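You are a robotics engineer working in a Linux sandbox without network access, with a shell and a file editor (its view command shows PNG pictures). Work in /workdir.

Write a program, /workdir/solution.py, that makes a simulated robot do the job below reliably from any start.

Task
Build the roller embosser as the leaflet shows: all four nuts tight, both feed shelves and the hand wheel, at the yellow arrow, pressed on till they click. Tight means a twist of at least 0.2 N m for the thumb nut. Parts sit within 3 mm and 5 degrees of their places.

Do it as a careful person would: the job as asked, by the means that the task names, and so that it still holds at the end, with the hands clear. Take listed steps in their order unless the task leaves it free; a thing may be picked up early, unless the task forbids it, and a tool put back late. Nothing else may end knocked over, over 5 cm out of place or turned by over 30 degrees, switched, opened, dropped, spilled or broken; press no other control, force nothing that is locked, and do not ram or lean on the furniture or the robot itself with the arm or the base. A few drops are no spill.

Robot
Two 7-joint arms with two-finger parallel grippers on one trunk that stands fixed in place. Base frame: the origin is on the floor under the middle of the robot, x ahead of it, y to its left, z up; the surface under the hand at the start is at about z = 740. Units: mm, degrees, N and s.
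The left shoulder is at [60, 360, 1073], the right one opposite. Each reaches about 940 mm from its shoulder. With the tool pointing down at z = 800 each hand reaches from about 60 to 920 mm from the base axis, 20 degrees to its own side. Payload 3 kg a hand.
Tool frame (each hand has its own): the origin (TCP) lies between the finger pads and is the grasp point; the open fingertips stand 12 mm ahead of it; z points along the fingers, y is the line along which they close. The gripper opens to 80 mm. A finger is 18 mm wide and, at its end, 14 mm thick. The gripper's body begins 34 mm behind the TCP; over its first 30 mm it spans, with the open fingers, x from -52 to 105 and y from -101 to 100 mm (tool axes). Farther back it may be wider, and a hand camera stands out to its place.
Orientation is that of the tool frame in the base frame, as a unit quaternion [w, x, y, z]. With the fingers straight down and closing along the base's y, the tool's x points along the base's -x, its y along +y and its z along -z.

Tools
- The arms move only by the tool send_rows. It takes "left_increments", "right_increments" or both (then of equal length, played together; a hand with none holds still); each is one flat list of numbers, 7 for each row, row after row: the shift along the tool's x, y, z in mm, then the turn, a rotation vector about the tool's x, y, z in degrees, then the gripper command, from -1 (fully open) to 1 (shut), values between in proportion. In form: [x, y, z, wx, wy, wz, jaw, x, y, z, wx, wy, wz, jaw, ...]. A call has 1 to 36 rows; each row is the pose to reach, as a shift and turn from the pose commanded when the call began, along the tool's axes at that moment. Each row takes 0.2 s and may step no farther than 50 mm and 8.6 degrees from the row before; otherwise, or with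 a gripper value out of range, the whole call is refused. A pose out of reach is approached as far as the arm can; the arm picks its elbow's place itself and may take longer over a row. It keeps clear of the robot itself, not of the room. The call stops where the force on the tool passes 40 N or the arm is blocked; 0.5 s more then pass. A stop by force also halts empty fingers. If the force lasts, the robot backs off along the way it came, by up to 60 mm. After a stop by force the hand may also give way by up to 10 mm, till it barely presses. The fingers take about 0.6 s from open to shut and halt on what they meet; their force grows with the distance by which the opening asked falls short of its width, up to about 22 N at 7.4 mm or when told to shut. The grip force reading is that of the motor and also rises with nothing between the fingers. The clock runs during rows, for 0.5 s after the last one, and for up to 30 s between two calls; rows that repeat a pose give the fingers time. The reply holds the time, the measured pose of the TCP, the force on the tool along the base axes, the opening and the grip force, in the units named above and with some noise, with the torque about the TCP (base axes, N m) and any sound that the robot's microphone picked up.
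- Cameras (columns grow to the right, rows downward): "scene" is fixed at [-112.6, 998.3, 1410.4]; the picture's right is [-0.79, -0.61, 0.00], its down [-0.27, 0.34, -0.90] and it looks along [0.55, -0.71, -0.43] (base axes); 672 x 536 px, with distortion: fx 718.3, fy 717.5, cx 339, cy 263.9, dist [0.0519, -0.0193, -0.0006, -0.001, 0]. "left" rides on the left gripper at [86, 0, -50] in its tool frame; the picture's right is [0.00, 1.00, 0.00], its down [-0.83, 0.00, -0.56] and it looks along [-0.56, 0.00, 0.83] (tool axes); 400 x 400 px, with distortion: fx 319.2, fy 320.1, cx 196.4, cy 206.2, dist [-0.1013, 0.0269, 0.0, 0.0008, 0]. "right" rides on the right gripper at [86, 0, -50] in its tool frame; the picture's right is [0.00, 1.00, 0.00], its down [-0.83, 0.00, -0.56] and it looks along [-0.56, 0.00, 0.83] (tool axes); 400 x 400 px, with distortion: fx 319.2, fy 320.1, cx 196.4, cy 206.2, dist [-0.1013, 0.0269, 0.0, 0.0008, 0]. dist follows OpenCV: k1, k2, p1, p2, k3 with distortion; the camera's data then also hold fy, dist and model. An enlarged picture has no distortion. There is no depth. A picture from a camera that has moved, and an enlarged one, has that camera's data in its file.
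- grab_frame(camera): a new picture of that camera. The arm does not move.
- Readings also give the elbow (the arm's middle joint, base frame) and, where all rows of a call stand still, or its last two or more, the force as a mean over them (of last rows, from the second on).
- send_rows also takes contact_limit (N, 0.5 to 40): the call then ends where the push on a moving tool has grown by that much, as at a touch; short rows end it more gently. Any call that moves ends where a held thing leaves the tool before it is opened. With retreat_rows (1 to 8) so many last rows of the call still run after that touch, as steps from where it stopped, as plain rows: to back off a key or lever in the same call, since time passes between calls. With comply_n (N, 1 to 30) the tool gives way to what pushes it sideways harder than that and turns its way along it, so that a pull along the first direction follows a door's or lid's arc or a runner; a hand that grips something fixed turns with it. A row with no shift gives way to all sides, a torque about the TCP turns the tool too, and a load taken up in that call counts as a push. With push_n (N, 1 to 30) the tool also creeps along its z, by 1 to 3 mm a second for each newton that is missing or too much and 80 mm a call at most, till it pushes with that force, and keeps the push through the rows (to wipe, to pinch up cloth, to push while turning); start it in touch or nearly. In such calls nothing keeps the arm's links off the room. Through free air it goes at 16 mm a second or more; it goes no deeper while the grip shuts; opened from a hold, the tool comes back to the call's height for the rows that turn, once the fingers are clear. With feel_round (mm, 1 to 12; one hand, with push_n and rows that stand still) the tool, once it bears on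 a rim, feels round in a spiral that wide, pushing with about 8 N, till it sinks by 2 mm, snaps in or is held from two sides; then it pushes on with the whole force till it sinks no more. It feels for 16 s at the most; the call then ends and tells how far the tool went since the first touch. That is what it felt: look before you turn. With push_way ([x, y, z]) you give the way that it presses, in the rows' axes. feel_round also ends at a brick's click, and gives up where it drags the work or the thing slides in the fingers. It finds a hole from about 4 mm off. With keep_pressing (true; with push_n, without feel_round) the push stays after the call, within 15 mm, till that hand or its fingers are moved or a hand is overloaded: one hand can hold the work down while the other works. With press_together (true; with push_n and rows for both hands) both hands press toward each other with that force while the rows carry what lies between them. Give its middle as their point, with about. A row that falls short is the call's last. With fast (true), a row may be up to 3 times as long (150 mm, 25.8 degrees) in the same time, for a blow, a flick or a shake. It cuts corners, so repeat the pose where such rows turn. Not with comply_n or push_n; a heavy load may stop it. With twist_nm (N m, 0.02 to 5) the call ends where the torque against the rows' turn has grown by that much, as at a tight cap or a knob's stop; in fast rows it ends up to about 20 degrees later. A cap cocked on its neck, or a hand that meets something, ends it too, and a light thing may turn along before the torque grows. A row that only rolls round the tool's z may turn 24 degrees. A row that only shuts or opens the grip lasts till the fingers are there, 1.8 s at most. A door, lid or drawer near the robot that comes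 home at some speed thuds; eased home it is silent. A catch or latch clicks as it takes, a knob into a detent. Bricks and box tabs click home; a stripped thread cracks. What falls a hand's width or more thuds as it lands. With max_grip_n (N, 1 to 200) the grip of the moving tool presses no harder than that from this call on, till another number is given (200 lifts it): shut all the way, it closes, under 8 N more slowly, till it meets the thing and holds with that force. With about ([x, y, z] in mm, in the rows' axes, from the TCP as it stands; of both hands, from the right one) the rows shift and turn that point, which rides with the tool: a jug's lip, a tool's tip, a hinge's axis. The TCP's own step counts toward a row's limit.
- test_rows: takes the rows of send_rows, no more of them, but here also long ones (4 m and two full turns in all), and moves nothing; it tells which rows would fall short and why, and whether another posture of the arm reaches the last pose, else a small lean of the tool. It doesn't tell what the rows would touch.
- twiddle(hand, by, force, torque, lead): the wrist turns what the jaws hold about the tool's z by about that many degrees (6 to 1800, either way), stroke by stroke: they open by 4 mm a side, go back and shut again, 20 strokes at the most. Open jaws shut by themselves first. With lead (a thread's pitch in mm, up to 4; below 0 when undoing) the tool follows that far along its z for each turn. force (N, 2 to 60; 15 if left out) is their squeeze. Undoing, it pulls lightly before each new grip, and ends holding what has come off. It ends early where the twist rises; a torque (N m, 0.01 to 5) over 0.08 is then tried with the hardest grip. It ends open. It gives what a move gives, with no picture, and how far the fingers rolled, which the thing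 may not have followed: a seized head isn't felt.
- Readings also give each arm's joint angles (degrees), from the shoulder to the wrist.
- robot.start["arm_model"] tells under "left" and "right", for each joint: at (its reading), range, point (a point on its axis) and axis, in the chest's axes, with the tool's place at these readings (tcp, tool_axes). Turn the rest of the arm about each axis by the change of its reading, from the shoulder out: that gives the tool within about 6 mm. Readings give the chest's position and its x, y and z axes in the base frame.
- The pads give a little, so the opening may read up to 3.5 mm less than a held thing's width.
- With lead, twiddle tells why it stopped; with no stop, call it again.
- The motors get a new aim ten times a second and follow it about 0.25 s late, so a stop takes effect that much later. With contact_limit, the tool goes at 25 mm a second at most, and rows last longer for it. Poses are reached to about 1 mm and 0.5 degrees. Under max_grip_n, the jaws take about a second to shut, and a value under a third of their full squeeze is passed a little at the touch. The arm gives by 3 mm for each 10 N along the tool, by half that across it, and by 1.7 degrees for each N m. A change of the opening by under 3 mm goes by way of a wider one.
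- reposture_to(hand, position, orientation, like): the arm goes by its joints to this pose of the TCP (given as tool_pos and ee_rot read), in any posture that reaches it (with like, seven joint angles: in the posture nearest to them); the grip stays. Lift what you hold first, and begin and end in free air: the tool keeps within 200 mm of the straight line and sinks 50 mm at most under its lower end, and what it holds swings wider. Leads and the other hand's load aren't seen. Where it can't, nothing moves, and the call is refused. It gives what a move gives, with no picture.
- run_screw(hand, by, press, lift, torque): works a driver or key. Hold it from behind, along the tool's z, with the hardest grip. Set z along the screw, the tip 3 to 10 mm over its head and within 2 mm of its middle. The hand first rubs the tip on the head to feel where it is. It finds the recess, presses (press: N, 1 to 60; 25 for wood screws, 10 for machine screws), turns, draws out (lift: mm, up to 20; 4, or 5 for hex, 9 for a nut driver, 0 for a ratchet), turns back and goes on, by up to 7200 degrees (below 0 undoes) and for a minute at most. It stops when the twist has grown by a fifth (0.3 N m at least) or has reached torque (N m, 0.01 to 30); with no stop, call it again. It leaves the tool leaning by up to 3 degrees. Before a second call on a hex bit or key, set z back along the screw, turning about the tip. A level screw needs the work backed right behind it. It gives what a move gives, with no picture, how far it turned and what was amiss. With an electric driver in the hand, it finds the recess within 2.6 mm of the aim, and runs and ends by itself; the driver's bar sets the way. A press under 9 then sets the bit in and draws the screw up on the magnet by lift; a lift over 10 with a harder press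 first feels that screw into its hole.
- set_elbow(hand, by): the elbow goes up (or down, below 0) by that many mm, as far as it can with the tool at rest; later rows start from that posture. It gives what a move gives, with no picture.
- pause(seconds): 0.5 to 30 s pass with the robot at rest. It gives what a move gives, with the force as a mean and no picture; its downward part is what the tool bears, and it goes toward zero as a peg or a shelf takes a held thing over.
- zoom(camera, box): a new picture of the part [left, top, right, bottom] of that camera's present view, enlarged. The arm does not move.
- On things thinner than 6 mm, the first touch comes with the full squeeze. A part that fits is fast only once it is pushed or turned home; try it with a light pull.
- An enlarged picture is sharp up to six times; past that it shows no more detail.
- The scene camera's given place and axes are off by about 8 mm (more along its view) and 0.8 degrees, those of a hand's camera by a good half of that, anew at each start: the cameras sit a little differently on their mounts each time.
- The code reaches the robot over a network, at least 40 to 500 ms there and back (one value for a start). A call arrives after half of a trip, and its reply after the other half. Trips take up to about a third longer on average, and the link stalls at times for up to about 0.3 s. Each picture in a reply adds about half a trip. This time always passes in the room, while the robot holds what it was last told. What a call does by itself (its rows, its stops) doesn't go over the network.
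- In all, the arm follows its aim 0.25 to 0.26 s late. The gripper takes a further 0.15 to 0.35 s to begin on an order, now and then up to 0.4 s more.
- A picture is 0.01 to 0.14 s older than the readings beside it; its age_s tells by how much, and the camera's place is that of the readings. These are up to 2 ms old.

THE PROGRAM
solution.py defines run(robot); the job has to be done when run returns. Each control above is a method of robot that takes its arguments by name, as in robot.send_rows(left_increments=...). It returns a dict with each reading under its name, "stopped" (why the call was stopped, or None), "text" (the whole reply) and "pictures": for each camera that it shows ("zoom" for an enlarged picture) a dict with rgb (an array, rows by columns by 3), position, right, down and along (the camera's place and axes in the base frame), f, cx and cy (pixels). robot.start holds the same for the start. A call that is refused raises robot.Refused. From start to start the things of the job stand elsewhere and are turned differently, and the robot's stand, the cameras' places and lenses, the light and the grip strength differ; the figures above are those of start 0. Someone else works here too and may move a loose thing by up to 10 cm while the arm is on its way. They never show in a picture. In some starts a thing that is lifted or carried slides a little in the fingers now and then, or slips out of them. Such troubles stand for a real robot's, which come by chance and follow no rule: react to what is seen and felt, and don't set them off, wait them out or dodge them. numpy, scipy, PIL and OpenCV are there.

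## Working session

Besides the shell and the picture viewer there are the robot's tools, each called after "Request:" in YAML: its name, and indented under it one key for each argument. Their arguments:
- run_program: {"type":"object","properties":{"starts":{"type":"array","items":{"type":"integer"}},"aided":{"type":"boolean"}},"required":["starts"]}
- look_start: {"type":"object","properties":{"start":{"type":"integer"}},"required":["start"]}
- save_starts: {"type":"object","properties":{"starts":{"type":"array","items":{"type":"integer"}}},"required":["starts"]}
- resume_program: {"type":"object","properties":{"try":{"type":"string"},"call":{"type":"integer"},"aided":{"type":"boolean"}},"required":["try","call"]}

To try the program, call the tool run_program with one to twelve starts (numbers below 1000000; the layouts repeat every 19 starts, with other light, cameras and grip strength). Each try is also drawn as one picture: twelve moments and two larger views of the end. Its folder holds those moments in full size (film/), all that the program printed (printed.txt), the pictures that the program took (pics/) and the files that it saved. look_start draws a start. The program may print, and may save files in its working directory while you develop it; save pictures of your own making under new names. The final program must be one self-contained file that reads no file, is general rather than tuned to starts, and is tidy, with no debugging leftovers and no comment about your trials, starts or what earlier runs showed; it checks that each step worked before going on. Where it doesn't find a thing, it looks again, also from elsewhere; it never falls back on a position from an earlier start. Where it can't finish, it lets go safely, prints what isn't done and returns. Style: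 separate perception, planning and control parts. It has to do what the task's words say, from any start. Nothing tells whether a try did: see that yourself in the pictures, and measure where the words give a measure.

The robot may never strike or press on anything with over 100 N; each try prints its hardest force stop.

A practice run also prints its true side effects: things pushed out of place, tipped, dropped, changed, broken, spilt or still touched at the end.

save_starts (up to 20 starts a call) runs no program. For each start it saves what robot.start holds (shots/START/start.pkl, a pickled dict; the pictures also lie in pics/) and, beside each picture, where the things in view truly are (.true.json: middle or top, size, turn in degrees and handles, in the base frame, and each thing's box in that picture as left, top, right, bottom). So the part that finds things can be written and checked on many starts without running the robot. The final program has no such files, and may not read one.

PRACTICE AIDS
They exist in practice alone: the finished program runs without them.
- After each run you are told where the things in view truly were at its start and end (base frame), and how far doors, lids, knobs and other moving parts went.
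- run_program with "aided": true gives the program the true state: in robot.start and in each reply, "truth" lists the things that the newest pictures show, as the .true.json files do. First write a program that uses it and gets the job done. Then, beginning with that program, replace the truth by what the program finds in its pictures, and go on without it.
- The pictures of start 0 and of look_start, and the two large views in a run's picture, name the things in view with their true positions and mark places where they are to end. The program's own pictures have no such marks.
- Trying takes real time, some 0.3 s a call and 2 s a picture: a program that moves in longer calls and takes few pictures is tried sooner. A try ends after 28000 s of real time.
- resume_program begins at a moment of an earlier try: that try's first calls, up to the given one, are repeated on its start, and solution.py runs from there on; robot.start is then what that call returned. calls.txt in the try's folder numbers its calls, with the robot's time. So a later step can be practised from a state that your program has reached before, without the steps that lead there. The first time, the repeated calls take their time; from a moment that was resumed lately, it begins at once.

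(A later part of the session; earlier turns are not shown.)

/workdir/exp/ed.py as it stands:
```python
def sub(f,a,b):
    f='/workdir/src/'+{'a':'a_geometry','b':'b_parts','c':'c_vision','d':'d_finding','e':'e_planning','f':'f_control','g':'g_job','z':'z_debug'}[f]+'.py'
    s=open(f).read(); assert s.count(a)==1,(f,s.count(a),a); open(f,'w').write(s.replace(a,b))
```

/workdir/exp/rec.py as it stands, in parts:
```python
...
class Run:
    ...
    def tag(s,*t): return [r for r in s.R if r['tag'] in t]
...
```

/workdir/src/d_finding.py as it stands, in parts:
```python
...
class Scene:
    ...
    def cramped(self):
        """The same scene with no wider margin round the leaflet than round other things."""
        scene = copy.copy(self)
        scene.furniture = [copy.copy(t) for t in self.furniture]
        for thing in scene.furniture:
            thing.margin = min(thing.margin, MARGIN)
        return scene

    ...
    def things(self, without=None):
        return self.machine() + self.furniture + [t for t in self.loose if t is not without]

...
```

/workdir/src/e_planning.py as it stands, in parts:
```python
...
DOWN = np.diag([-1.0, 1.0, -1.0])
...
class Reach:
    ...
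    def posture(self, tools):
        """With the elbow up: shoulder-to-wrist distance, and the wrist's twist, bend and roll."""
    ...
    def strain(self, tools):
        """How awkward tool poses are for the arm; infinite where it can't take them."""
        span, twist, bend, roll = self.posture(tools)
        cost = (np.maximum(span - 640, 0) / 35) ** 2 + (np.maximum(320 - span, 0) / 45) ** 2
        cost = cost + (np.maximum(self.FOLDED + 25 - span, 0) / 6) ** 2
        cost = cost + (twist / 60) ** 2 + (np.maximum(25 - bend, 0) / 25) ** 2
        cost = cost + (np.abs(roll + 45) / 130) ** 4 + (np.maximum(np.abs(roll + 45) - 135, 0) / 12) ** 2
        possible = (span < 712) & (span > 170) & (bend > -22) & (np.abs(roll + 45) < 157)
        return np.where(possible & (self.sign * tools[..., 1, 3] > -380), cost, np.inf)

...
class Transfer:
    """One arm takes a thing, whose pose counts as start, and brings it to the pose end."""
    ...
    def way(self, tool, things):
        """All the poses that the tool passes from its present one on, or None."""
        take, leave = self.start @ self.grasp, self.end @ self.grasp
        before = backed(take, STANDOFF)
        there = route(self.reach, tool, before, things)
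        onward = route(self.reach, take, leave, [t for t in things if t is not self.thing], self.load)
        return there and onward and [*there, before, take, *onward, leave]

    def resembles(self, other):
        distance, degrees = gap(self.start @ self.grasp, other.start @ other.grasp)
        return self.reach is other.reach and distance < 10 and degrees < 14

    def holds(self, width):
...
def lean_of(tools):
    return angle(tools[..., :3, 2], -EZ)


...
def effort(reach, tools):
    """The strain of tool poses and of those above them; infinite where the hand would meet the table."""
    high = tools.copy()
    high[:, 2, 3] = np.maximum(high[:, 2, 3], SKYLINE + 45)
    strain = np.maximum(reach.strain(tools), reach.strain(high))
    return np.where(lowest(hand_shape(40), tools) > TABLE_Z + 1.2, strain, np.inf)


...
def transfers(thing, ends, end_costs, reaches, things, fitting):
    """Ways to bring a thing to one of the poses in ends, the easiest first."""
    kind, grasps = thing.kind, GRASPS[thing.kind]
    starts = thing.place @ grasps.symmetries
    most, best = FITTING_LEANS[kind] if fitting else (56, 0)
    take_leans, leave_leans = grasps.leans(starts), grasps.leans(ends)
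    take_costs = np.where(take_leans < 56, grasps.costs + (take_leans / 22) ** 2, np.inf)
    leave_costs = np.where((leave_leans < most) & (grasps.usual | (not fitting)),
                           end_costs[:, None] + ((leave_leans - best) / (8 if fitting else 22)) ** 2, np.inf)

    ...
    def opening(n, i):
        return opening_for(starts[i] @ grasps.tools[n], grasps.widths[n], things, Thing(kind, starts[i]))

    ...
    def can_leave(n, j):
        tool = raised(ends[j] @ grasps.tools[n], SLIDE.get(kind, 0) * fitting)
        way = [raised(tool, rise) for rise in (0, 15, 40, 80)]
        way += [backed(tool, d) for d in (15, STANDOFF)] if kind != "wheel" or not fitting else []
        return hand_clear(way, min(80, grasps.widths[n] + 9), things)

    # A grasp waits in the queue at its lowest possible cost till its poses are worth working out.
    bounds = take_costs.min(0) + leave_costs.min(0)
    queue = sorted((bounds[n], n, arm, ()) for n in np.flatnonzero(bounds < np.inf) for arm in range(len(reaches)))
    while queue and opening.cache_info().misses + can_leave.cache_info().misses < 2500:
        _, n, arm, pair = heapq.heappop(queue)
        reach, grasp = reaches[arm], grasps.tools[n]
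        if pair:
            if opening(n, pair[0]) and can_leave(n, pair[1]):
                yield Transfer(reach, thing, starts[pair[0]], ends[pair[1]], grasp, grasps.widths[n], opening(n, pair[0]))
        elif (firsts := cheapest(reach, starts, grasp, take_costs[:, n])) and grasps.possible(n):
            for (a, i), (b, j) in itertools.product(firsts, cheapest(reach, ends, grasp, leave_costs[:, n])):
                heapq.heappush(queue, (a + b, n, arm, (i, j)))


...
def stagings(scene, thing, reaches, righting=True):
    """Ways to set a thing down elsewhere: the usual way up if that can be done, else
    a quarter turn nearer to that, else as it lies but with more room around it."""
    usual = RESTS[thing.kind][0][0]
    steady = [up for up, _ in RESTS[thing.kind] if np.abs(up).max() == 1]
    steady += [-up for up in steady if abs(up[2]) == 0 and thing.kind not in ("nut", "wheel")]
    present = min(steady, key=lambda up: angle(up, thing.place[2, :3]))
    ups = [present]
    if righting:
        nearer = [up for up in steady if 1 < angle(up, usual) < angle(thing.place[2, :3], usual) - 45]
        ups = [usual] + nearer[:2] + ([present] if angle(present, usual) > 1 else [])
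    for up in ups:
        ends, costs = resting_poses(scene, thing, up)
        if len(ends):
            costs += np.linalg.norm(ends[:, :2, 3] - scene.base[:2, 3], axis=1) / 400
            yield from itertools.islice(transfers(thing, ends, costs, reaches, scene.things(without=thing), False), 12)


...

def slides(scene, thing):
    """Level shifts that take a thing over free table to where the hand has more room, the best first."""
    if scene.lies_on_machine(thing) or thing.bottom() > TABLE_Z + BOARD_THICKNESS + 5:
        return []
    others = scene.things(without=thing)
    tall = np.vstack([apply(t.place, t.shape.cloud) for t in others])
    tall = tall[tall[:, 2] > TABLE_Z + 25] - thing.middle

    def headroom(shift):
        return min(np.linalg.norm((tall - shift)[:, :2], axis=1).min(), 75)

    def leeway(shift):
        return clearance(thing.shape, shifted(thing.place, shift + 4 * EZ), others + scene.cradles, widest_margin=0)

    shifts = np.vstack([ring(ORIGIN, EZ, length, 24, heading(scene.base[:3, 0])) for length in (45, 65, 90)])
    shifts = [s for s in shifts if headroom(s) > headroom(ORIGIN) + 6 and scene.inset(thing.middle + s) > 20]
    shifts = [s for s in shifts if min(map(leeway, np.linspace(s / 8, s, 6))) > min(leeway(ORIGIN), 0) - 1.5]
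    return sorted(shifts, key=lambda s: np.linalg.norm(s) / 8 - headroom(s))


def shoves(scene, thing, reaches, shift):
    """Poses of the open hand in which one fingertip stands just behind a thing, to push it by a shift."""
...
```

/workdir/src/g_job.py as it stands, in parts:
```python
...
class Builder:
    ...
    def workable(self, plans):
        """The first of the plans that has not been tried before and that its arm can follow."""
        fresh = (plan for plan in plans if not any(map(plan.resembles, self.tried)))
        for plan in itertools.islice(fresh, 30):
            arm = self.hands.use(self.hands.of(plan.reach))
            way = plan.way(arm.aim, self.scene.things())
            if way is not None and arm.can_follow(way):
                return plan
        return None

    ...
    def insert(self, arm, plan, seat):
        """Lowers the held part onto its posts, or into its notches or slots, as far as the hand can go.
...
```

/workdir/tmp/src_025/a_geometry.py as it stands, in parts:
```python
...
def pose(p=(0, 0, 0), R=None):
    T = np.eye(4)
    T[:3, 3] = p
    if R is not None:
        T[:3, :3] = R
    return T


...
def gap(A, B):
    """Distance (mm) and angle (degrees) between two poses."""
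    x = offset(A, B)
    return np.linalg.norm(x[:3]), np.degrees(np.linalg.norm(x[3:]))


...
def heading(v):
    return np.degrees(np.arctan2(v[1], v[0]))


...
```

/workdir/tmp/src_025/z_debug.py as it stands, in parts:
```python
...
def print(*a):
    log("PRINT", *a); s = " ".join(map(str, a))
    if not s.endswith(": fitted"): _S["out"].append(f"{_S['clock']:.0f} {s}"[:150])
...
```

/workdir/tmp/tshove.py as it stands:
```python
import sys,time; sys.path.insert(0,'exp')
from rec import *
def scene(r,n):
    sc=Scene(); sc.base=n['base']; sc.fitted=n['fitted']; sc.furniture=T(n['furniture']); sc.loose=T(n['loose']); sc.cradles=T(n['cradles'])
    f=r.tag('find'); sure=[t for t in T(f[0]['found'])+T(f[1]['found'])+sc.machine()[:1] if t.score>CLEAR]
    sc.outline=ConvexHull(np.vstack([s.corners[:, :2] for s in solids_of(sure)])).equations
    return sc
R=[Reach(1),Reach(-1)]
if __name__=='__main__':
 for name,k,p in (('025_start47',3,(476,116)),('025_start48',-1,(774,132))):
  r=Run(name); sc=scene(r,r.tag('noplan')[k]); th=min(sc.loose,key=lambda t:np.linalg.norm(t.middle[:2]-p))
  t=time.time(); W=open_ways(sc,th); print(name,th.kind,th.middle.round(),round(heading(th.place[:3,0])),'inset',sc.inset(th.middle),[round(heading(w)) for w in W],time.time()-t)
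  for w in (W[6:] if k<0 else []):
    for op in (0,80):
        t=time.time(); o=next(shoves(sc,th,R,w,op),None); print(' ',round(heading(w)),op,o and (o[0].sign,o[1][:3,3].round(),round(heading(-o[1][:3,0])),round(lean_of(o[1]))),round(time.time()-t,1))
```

View /workdir/tmp/v.png

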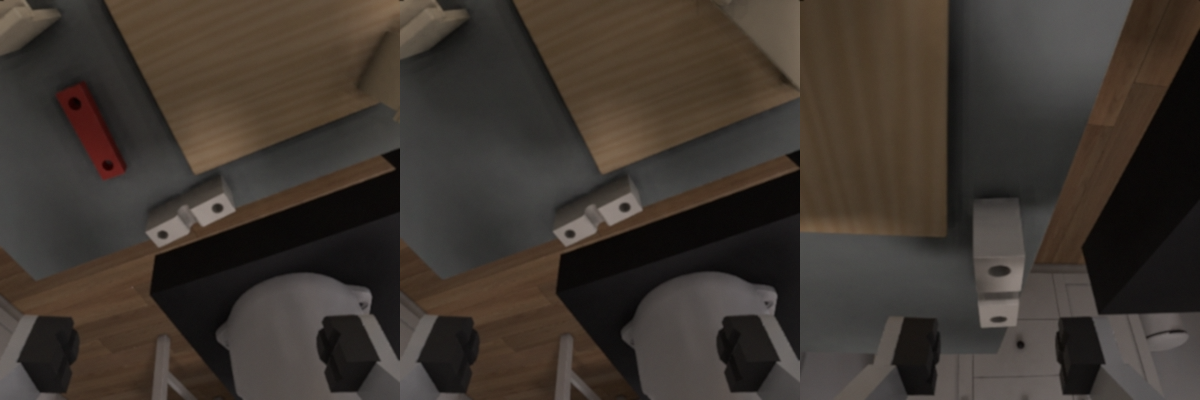

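```bash
cd /workdir; cp -r src tmp/src_026; python - <<'E'
import sys; sys.path.insert(0,'exp')
from ed import sub
sub('e','''        possible = (span < 712) & (span > 170) & (bend > -22) & (np.abs(roll + 45) < 157)
''','''        from_other_shoulder = np.linalg.norm(tools[..., :2, 3] - self.shoulder[:2] * (1, -1), axis=-1)
        cost = cost + (np.maximum(290 - from_other_shoulder, 0) / 20) ** 2
        possible = (span < 712) & (span > 170) & (bend > -22) & (np.abs(roll + 45) < 157)
''')
sub('e','''    while queue and opening''','''    given = []
    while queue and opening''')
sub('e','''            if opening(n, pair[0]) and can_leave(n, pair[1]):
                yield Transfer(reach, thing, starts[pair[0]], ends[pair[1]], grasp, grasps.widths[n], opening(n, pair[0]))
''','''            i, j = pair
            if opening(n, i):
                plan = Transfer(reach, thing, starts[i], ends[j], grasp, grasps.widths[n], opening(n, i))
                if sum(map(plan.resembles, given)) < 3 and can_leave(n, j):
                    given.append(plan)
                    yield plan
''')
sub('e','"""Ways to bring a thing to one of the poses in ends, the easiest first."""','"""Ways to bring a thing to one of the poses in ends, the easiest first, and few that are much alike."""')
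sub('e','''        distance, degrees = gap(self.start @ self.grasp, other.start @ other.grasp)
        return self.reach is other.reach and distance < 10 and degrees < 14
''','''        a, b = self.start @ self.grasp, other.start @ other.grasp
        return self.reach is other.reach and np.linalg.norm(a[:3, 3] - b[:3, 3]) < 10 and gap(a, b)[1] < 14
''')
sub('e','scene.things(without=thing), False), 12)','scene.things(without=thing), False), 18)')
sub('g','itertools.islice(fresh, 30)','itertools.islice(fresh, 54)')
sub('e','''def slides(scene, thing):
    """Level shifts that take a thing over free table to where the hand has more room, the best first."""''','''def slides(scene, thing, reaches):
    """Level shifts that take a thing over free table to where hand and arm have more room, the best first."""''')
sub('e','''        return min(np.linalg.norm((tall - shift)[:, :2], axis=1).min(), 75)
''','''        from_shoulders = [np.linalg.norm((thing.middle + shift - reach.shoulder)[:2]) for reach in reaches]
        return min(np.linalg.norm((tall - shift)[:, :2], axis=1).min(), min(from_shoulders) - 200, 75)
''')
sub('g','slides(scene, thing):','slides(scene, thing, self.hands.reaches):')
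E
cat > tmp/t47c.py <<'E'
import sys,time; sys.path.insert(0,'exp'); sys.path.insert(0,'tmp')
from tshove import *
r=Run('026_start47'); N=r.tag('noplan')
for n in (N[0],N[-1]):
  sc=scene(r,n); th=min(sc.loose,key=lambda t:np.linalg.norm(t.middle[:2]-(254,402)))
  t=time.time()
  print([(p.reach.sign,int(p.width),round(lean_of(p.start@p.grasp)),round(float(effort(p.reach,(p.start@p.grasp)[None])[0]),1),round(float(p.reach.posture(p.start@p.grasp)[0])),bool(p.way(pose((400,600*p.reach.sign,1080),DOWN),sc.things()))) for p in stagings(sc,th,R)],time.time()-t)
  for w in slides(sc.cramped(),th,R)[:5]:
    o=next(shoves(sc.cramped(),th,R,w),None); print(w.round(),o and (o[0].sign,o[1][:3,3].round(),round(heading(-o[1][:3,0])),round(lean_of(o[1]))))
E
python tmp/t47c.py; grep -n "" runs/026_start47/calls.txt | awk '$0 ~ / 47[0-9]\./' | head -5; head -3 runs/026_start47/calls.txt
```

```text
[(1, 74, 32, 2.9, 254, True), (1, 74, 32, 2.9, 254, True), (1, 74, 32, 2.9, 254, True), (1, 74, 27, 7.2, 236, True), (1, 74, 27, 7.2, 236, True), (1, 74, 27, 7.2, 236, True), (1, 20, 50, 4.6, 274, True), (1, 20, 50, 4.6, 274, True), (1, 20, 55, 4.5, 283, True), (1, 20, 55, 4.5, 283, True), (1, 20, 50, 4.6, 274, True), (1, 20, 55, 4.5, 283, True), (1, 20, 55, 10.3, 276, True), (1, 20, 55, 10.3, 276, True), (1, 20, 55, 10.3, 276, True), (-1, 20, 11, 20.9, 651, True), (-1, 20, 11, 20.9, 651, True), (-1, 20, 6, 21.3, 665, True)] 4.102565765380859
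[ 12. -43.   0.] (1, array([234., 501., 758.]), 15, 27)
[(1, 74, 33, 2.8, 256, True), (1, 74, 33, 2.8, 256, True), (1, 74, 33, 2.8, 256, True), (1, 74, 33, 4.0, 256, True), (1, 74, 33, 4.0, 256, True), (1, 74, 33, 4.0, 256, True), (1, 20, 50, 4.4, 274, True), (1, 20, 55, 4.3, 283, True), (1, 20, 55, 4.3, 283, True), (1, 20, 50, 4.4, 274, True), (1, 20, 50, 4.4, 274, True), (1, 20, 55, 4.3, 283, True), (1, 20, 55, 9.9, 276, True), (1, 20, 55, 9.9, 276, True), (1, 20, 55, 9.9, 276, True), (-1, 20, 16, 20.9, 639, True), (-1, 20, 16, 20.9, 639, True), (-1, 20, 11, 20.9, 651, True)] 4.207523822784424
[ 12. -43.   0.] (1, array([234., 501., 758.]), 15, 27)
307:307 471.1 s send_rows
308:308 472.0 s send_rows
309:309 472.1 s grab_frame
310:310 473.9 s send_rows
311:311 477.5 s send_rows
1 1.3 s send_rows
2 3.9 s send_rows
3 5.2 s reposture_to
```

```bash
cd /workdir; ls; wc -l src/*.py; cat dev.sh mk.sh
```

```text
__pycache__
dev.sh
exp
lg.sh
mk.sh
pics
raw.sh
runs
shots
solution.py
src
start0
tmp
   214 src/a_geometry.py
   182 src/b_parts.py
   405 src/c_vision.py
   333 src/d_finding.py
   516 src/e_planning.py
   176 src/f_control.py
   670 src/g_job.py
    87 src/z_debug.py
  2583 total
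#!/bin/sh
cd /workdir; ./mk.sh src/[a-g]_*.py src/z_debug.py "$@"; python -m pyflakes solution.py 2>/dev/null | head; cd tmp && python -c "
import sys; sys.path.insert(0,'..'); import solution"
#!/bin/sh
cat "$@" | grep -v '# module$' > /workdir/solution.py
```

```bash
cd /workdir; cat src/a_geometry.py src/b_parts.py
```

```text
import contextlib
import copy
import functools
import heapq
import itertools
import re

import cv2
import numpy as np
from scipy.linalg import block_diag
from scipy.spatial import ConvexHull
from scipy.spatial.transform import Rotation

# ======================================================================
# Geometry: rigid poses as 4 x 4 matrices, convex solids, edge models
# ======================================================================

EX, EY, EZ = np.eye(3)


def unit(v):
    v = np.asarray(v, float)
    return v / np.maximum(np.linalg.norm(v, axis=-1, keepdims=True), 1e-12)


def turn(axis, degrees):
    return Rotation.from_rotvec(unit(axis) * np.radians(degrees)).as_matrix()


def rotvec(R):
    return Rotation.from_matrix(R).as_rotvec(degrees=True)


def pose(p=(0, 0, 0), R=None):
    T = np.eye(4)
    T[:3, 3] = p
    if R is not None:
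        T[:3, :3] = R
    return T


def inverse(T):
    return pose(-T[:3, :3].T @ T[:3, 3], T[:3, :3].T)


def apply(T, points):
    return np.asarray(points, float) @ T[:3, :3].T + T[:3, 3]


def shifted(T, d):
    return pose(T[:3, 3] + d, T[:3, :3])


def nudged(T, x):
    """T shifted by x[:3] (mm) and turned about its own origin by x[3:] (radians)."""
    return pose(T[:3, 3] + x[:3], Rotation.from_rotvec(x[3:]).as_matrix() @ T[:3, :3])


def offset(A, B):
    """The six numbers by which A is nudged to give B."""
    return np.r_[B[:3, 3] - A[:3, 3], np.radians(rotvec(B[:3, :3] @ A[:3, :3].T))]


def gap(A, B):
    """Distance (mm) and angle (degrees) between two poses."""
    x = offset(A, B)
    return np.linalg.norm(x[:3]), np.degrees(np.linalg.norm(x[3:]))


def between(A, B, share):
    return nudged(A, offset(A, B) * share)


def dot(a, b):
    return (a * b).sum(-1)


def angle(a, b):
    return np.degrees(np.arccos(np.clip(dot(unit(a), unit(b)), -1, 1)))


def swing(a, b):
    """The smallest rotation that takes direction a to direction b."""
    axis = np.cross(a, b)
    if np.linalg.norm(axis) < 1e-9:
        axis = np.cross(a, EX if abs(unit(a)[0]) < 0.9 else EY)
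    return turn(axis, angle(a, b))


def heading(v):
    return np.degrees(np.arctan2(v[1], v[0]))


def wrapped(degrees):
    return (degrees + 180) % 360 - 180


class Solid:
    """A convex body: corner points, and faces as normals . p <= limits."""

    def __init__(self, corners, normals):
        self.corners = np.asarray(corners, float)
        self.normals = np.asarray(normals, float)
        self.limits = (self.corners @ self.normals.T).max(0)
        self.middle = self.corners.mean(0)
        self.radius = np.linalg.norm(self.corners - self.middle, axis=1).max()

    def moved(self, T):
        return Solid(apply(T, self.corners), self.normals @ T[:3, :3].T)

    def distance(self, points):
        """A lower bound of the distance from the body, negative inside."""
        return (points @ self.normals.T - self.limits).max(-1)

    def hides(self, eye, points, skin=0.25):
        room = self.limits - skin - self.normals @ eye
        slope = (points - eye) @ self.normals.T
        t = room / np.where(np.abs(slope) < 1e-9, 1e-9, slope)
        enter = np.where(slope < 0, t, 0).max(1)
        leave = np.where(slope >= 0, t, 1).min(1)
        return enter < np.minimum(leave, 1)


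def box(x, y, z):
    return Solid(list(itertools.product(x, y, z)), np.vstack([np.eye(3), -np.eye(3)]))


def ring(centre, axis, radius, sides, phase=0.0):
    a = np.radians(phase + np.arange(sides) * 360 / sides)
    u = unit(np.cross(np.cross(axis, np.roll(axis, 1)), axis))
    v = np.cross(axis, u)
    return np.asarray(centre, float) + radius * (np.outer(np.cos(a), u) + np.outer(np.sin(a), v))


def prism(centre, axis, radius, span, sides=16):
    corners = np.vstack([ring(centre + axis * s, axis, radius, sides) for s in span])
    return Solid(corners, np.vstack([ring((0, 0, 0), axis, 1, sides, 180 / sides), axis, -axis]))


class Shape:
    """A part as convex solids plus the edges that show in a picture."""

    def __init__(self, pitch):
        self.pitch = pitch
        self.solids, self.tubes = [], []
        self.points, self.tangents = np.zeros((0, 3)), np.zeros((0, 3))

    def _add(self, points, tangents):
        self.points = np.vstack([self.points, points])
        self.tangents = np.vstack([self.tangents, np.broadcast_to(unit(tangents), points.shape)])

    def line(self, a, b):
        a, b = np.asarray(a, float), np.asarray(b, float)
        n = max(1, int(round(np.linalg.norm(b - a) / self.pitch)))
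        self._add(a + np.outer((np.arange(n) + 0.5) / n, b - a), b - a)

    def outline(self, corners, closed=True):
        for i in range(len(corners) - (not closed)):
            self.line(corners[i], corners[(i + 1) % len(corners)])

    def circle(self, centre, axis, radius):
        points = ring(centre, axis, radius, max(16, int(round(6.28 * radius / self.pitch))))
        self._add(points, np.cross(axis, points - centre))

    def block(self, x, y, z):
        solid = box(x, y, z)
        self.solids.append(solid)
        for a, b in itertools.combinations(solid.corners, 2):
            if np.count_nonzero(a - b) == 1:
                self.line(a, b)

    def cylinder(self, centre, axis, radius, span, rims=(0, 1)):
        centre = np.asarray(centre, float)
        self.solids.append(prism(centre, axis, radius, span))
        n = max(2, int(round((span[1] - span[0]) / self.pitch)))
        along = span[0] + (np.arange(n) + 0.5) / n * (span[1] - span[0])
        self.tubes.append((centre + np.outer(along, axis), axis, radius))
        for end in rims:
            self.circle(centre + axis * span[end], axis, radius)

    def include(self, other, T):
        self.solids += [s.moved(T) for s in other.solids]
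        self.tubes += [(apply(T, spine), T[:3, :3] @ axis, radius) for spine, axis, radius in other.tubes]
        self._add(apply(T, other.points), other.tangents @ T[:3, :3].T)

    def edges(self, eye):
        """Edge points and tangents, with the outlines of cylinders as seen from eye."""
        points, tangents = [self.points], [self.tangents]
        for spine, axis, radius in self.tubes:
            out = eye - spine[0]
            out = out - axis * (out @ axis)
            c = min(radius / max(np.linalg.norm(out), 1e-9), 1.0)
            for side in (1, -1):
                rim = unit(out) * c + side * np.cross(axis, unit(out)) * np.sqrt(1 - c * c)
                points.append(spine + radius * rim)
                tangents.append(np.broadcast_to(axis, spine.shape))
        return np.vstack(points), np.vstack(tangents)

    def cloud(self):
        """Points on all edges and along the cylinders, for clearance checks."""
        sides = [spine + r * way for spine, axis, r in self.tubes for way in ring((0, 0, 0), axis, 1, 8)]
        return np.vstack([self.points, *sides, *(s.corners for s in self.solids)])

    def distance(self, points):
        """A lower bound of how near the nearest of the points comes to the shape."""
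        return min(solid.distance(points).min() for solid in self.solids)

    def visible_edges(self, eye):
        points, tangents = self.edges(eye)
        seen = np.ones(len(points), bool)
        for solid in self.solids:
            seen[seen] = ~solid.hides(eye, points[seen])
        return points[seen], tangents[seen]
from a_geometry import *  # module

# ======================================================================
# The kit and the hand (mm). The base's frame has its origin under the
# middle of the plate and its x along the yellow arrow.
# ======================================================================

TABLE_Z = 740.0
BOARD_THICKNESS = 8.0
POSTS = [(x, y) for x in (80, -80) for y in (26, -26)]
POST_TOP = 121.0
ORIGIN = np.zeros(3)
PLATE_TOP = 17.5
ARROW = np.array([(66, -46, 18.1), (66, -68.2, 18.1), (94.3, -57.1, 18.1)])


def base_shape():
    s = Shape(3.0)
    s.block((-100, 100), (-75, 75), (1.3, PLATE_TOP))
    for x, y in POSTS:
        a, b = np.sign(x), np.sign(y)
        s.outline([(a * u, b * v, PLATE_TOP) for u, v in ((42, 22), (50, 22), (50, 64), (42, 64))])
        s.cylinder((x, y, 0), EZ, 3.9, (PLATE_TOP, POST_TOP - 4), rims=())
        s.circle(np.array((x, y, POST_TOP - 0.2)), EZ, 2.95)
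    s.outline(ARROW)
    return s


def block_shape(height, notched):
    """A block's edges are rounded, so they show a little inside its full size."""
    s, (d, w, h) = Shape(2.0), np.array([10, 37, height / 2]) - 0.17
    for y in (26, -26):
        s.circle(np.array((0, y, h)), EZ, 4.9)
        s.circle(np.array((0, y, -h)), EZ, 4.9)
    if not notched:
        s.block((-d, d), (-w, w), (-h, h))
        return s
    s.solids += [box((-d, d), (-w, w), (-h, h - 10.1)),
                 box((-d, d), (5.4, w), (-h, h)), box((-d, d), (-w, -5.4), (-h, h))]
    side = [(w, -h), (w, h), (7, h), (5.4, h - 1.5), (5.4, h - 4.7), (4.7, h - 7.4), (2.7, h - 9.4)]
    side += [(0, h - 10.1)] + [(-y, z) for y, z in side[::-1]]
    for x in (d, -d):
        s.outline([(x, y, z) for y, z in side])
    for y, z in side[:3] + side[-3:]:
        s.line((-d, y, z), (d, y, z))
    return s


def roller_shape(long_end):
    s = Shape(3.0)
    s.cylinder(ORIGIN, EX, 15, (-68.8, 68.8))
    s.cylinder(ORIGIN, EX, 5, (68.8, long_end), rims=(1,))
    s.cylinder(ORIGIN, EX, 5, (-91.5, -68.8), rims=(0,))
    return s


def shelf_shape():
    s = Shape(2.5)
    s.block((-48.9, 48.9), (-24.9, 24.9), (17.8, 20.9))
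    for x in ((43.1, 48.9), (-48.9, -43.1)):
        s.block(x, (-24.9, 24.9), (20.9, 32.8))
        s.block(x, (-19.8, 19.8), (-33, 17.8))
    return s


def bridge_shape():
    s = Shape(3.0)
    s.block((-92, 92), (-37, 37), (-4, 4))
    s.block((-34.7, 34.7), (-6.5, 6.5), (4, 23.7))
    for x, y in POSTS:
        s.circle(np.array((x, y, 4)), EZ, 4.85)
        s.circle(np.array((x, y, -4)), EZ, 4.85)
    return s


def nut_shape():
    s = Shape(1.5)
    s.cylinder(ORIGIN, EZ, 12.5, (-3, 8))
    s.solids = [prism(ORIGIN, EZ, 12.8, (-3, 8), 12)]
    s.cylinder(ORIGIN, EZ, 8, (-8, -3), rims=(0,))
    s.circle(EZ * 8, EZ, 4.3)
    s.circle(EZ * -8, EZ, 4.3)
    return s


def wheel_shape():
    s = Shape(2.0)
    s.cylinder(ORIGIN, EX, 27, (-9, 9))
    s.circle(EX * 9.1, EX, 14)
    s.circle(EX * -9, EX, 5.3)
    return s


def board_shape():
    s = Shape(8.0)
    s.block((-155, 155), (-125, 125), (-4, 4))
    return s


def leaflet_shape(lengthwise=True):
    """A card that leans back by 30 degrees from its front edge, with the room under it."""
    s, w = Shape(8.0), 208
    for x, z in ((0, 4), (47.5, 86.3), (152, 267)) if lengthwise else ():
        s.line((x, w, z), (x, -w, z))
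    for y in (w, -w):
        s.outline([(191, y, 2), (0, y, 3), (152, y, 267)], closed=False)
    corners = [(x, y, z) for y in (w, -w) for x, z in ((-2.3, 0), (191, 0), (191, 267), (152, 267))]
    s.solids.append(Solid(corners, [EX, -EX, EY, -EY, EZ, -EZ, turn(EY, 30) @ -EX]))
    return s


SHAPES = {
    "base": base_shape(),
    "black": block_shape(36, True),
    "white": block_shape(30, True),
    "red": block_shape(12, False),
    "grey": roller_shape(91.5),
    "pink": roller_shape(113.5),
    "shelf": shelf_shape(),
    "bridge": bridge_shape(),
    "nut": nut_shape(),
    "wheel": wheel_shape(),
    "board": board_shape(),
    "leaflet": leaflet_shape(),
}
LEAFLET_ENDS = leaflet_shape(lengthwise=False)
KIT = {"black": 2, "grey": 1, "white": 2, "pink": 1, "shelf": 2, "red": 2, "bridge": 1, "nut": 4, "wheel": 1}

# The ways a thing can lie: the axis of its own that points up, and the turn
# about the vertical after which it looks the same. The usual way comes first.
BLOCK_RESTS = [(EZ, 180), (EX, 360), (-EZ, 180), (EY, 360)]
RESTS = {
    "base": [(EZ, 360)],
    "board": [(EZ, 180)],
    "leaflet": [(EZ, 360)],
    "black": BLOCK_RESTS,
    "white": BLOCK_RESTS,
    "red": [(EZ, 180), (EX, 180), (unit((1, 0, 1.5)), 360)],
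    "grey": [(EZ, 180)],
    "pink": [(EZ, 360)],
    "shelf": [(EZ, 180), (EY, 360), (-EZ, 180), (EX, 360)],
    "bridge": [(EZ, 180), (EY, 360), (unit((0, 0.67, -1)), 360)],
    "nut": [(EZ, 1), (EX, 360), (unit((1, 0, 0.9)), 360), (-EZ, 1), (unit((1, 0, -0.9)), 360)],
    "wheel": [(EZ, 360), (EX, 1), (-EX, 1)],
}


# Where each part ends, in the base's frame.
SEATS = {
    "black": [(80, 0, 35.8), (-80, 0, 35.8)],
    "grey": [(0, 0, 48.3)],
    "white": [(80, 0, 68.8), (-80, 0, 68.8)],
    "pink": [(0, 0, 78.8)],
    "shelf": [(0, 43, 43), (0, -43, 43)],
    "red": [(80, 0, 89.8), (-80, 0, 89.8)],
    "bridge": [(0, 0, 99.8)],
    "nut": [(x, y, 111.8) for x, y in POSTS],
    "wheel": [(107.6, 0, 78.8)],
}
FINGERTIP = 12 * EZ
MOUNT = pose((86, 0, -50), np.column_stack([EY, unit((-0.8268, 0, -0.5625)), unit((-0.5625, 0, 0.8268))]))


@functools.cache
def hand_shape(opening):
    """The gripper, its camera and the wrist, in the tool frame."""
    s, w = Shape(4.0), opening / 2
    for side in (1, -1):
        s.block((-9.5, 9.5), sorted((side * w, side * (w + 15))), (-9, 12))
        s.block((-10, 10), sorted((side * (w + 7), side * (w + 21))), (-18, -9))
        s.block((-11, 11), sorted((side * (w + 10), side * (w + 27))), (-35, -18))
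    s.pitch = 8.0
    s.block((-21, 21), (-103, 103), (-75, -35))
    s.block((-32, 32), (-106, 106), (-130, -75))
    s.block((-52, -21), (-16, 16), (-86, -47))
    s.block((76, 105), (-15, 15), (-86, -50))
    s.block((105, 112), (-15, 15), (-80, -60))
    s.block((30, 76), (-6, 6), (-102, -72))
    s.pitch = 16.0
    s.block((-80, 80), (-80, 80), (-160, -112))
    s.block((-50, 50), (-50, 50), (-260, -160))
    return s
```

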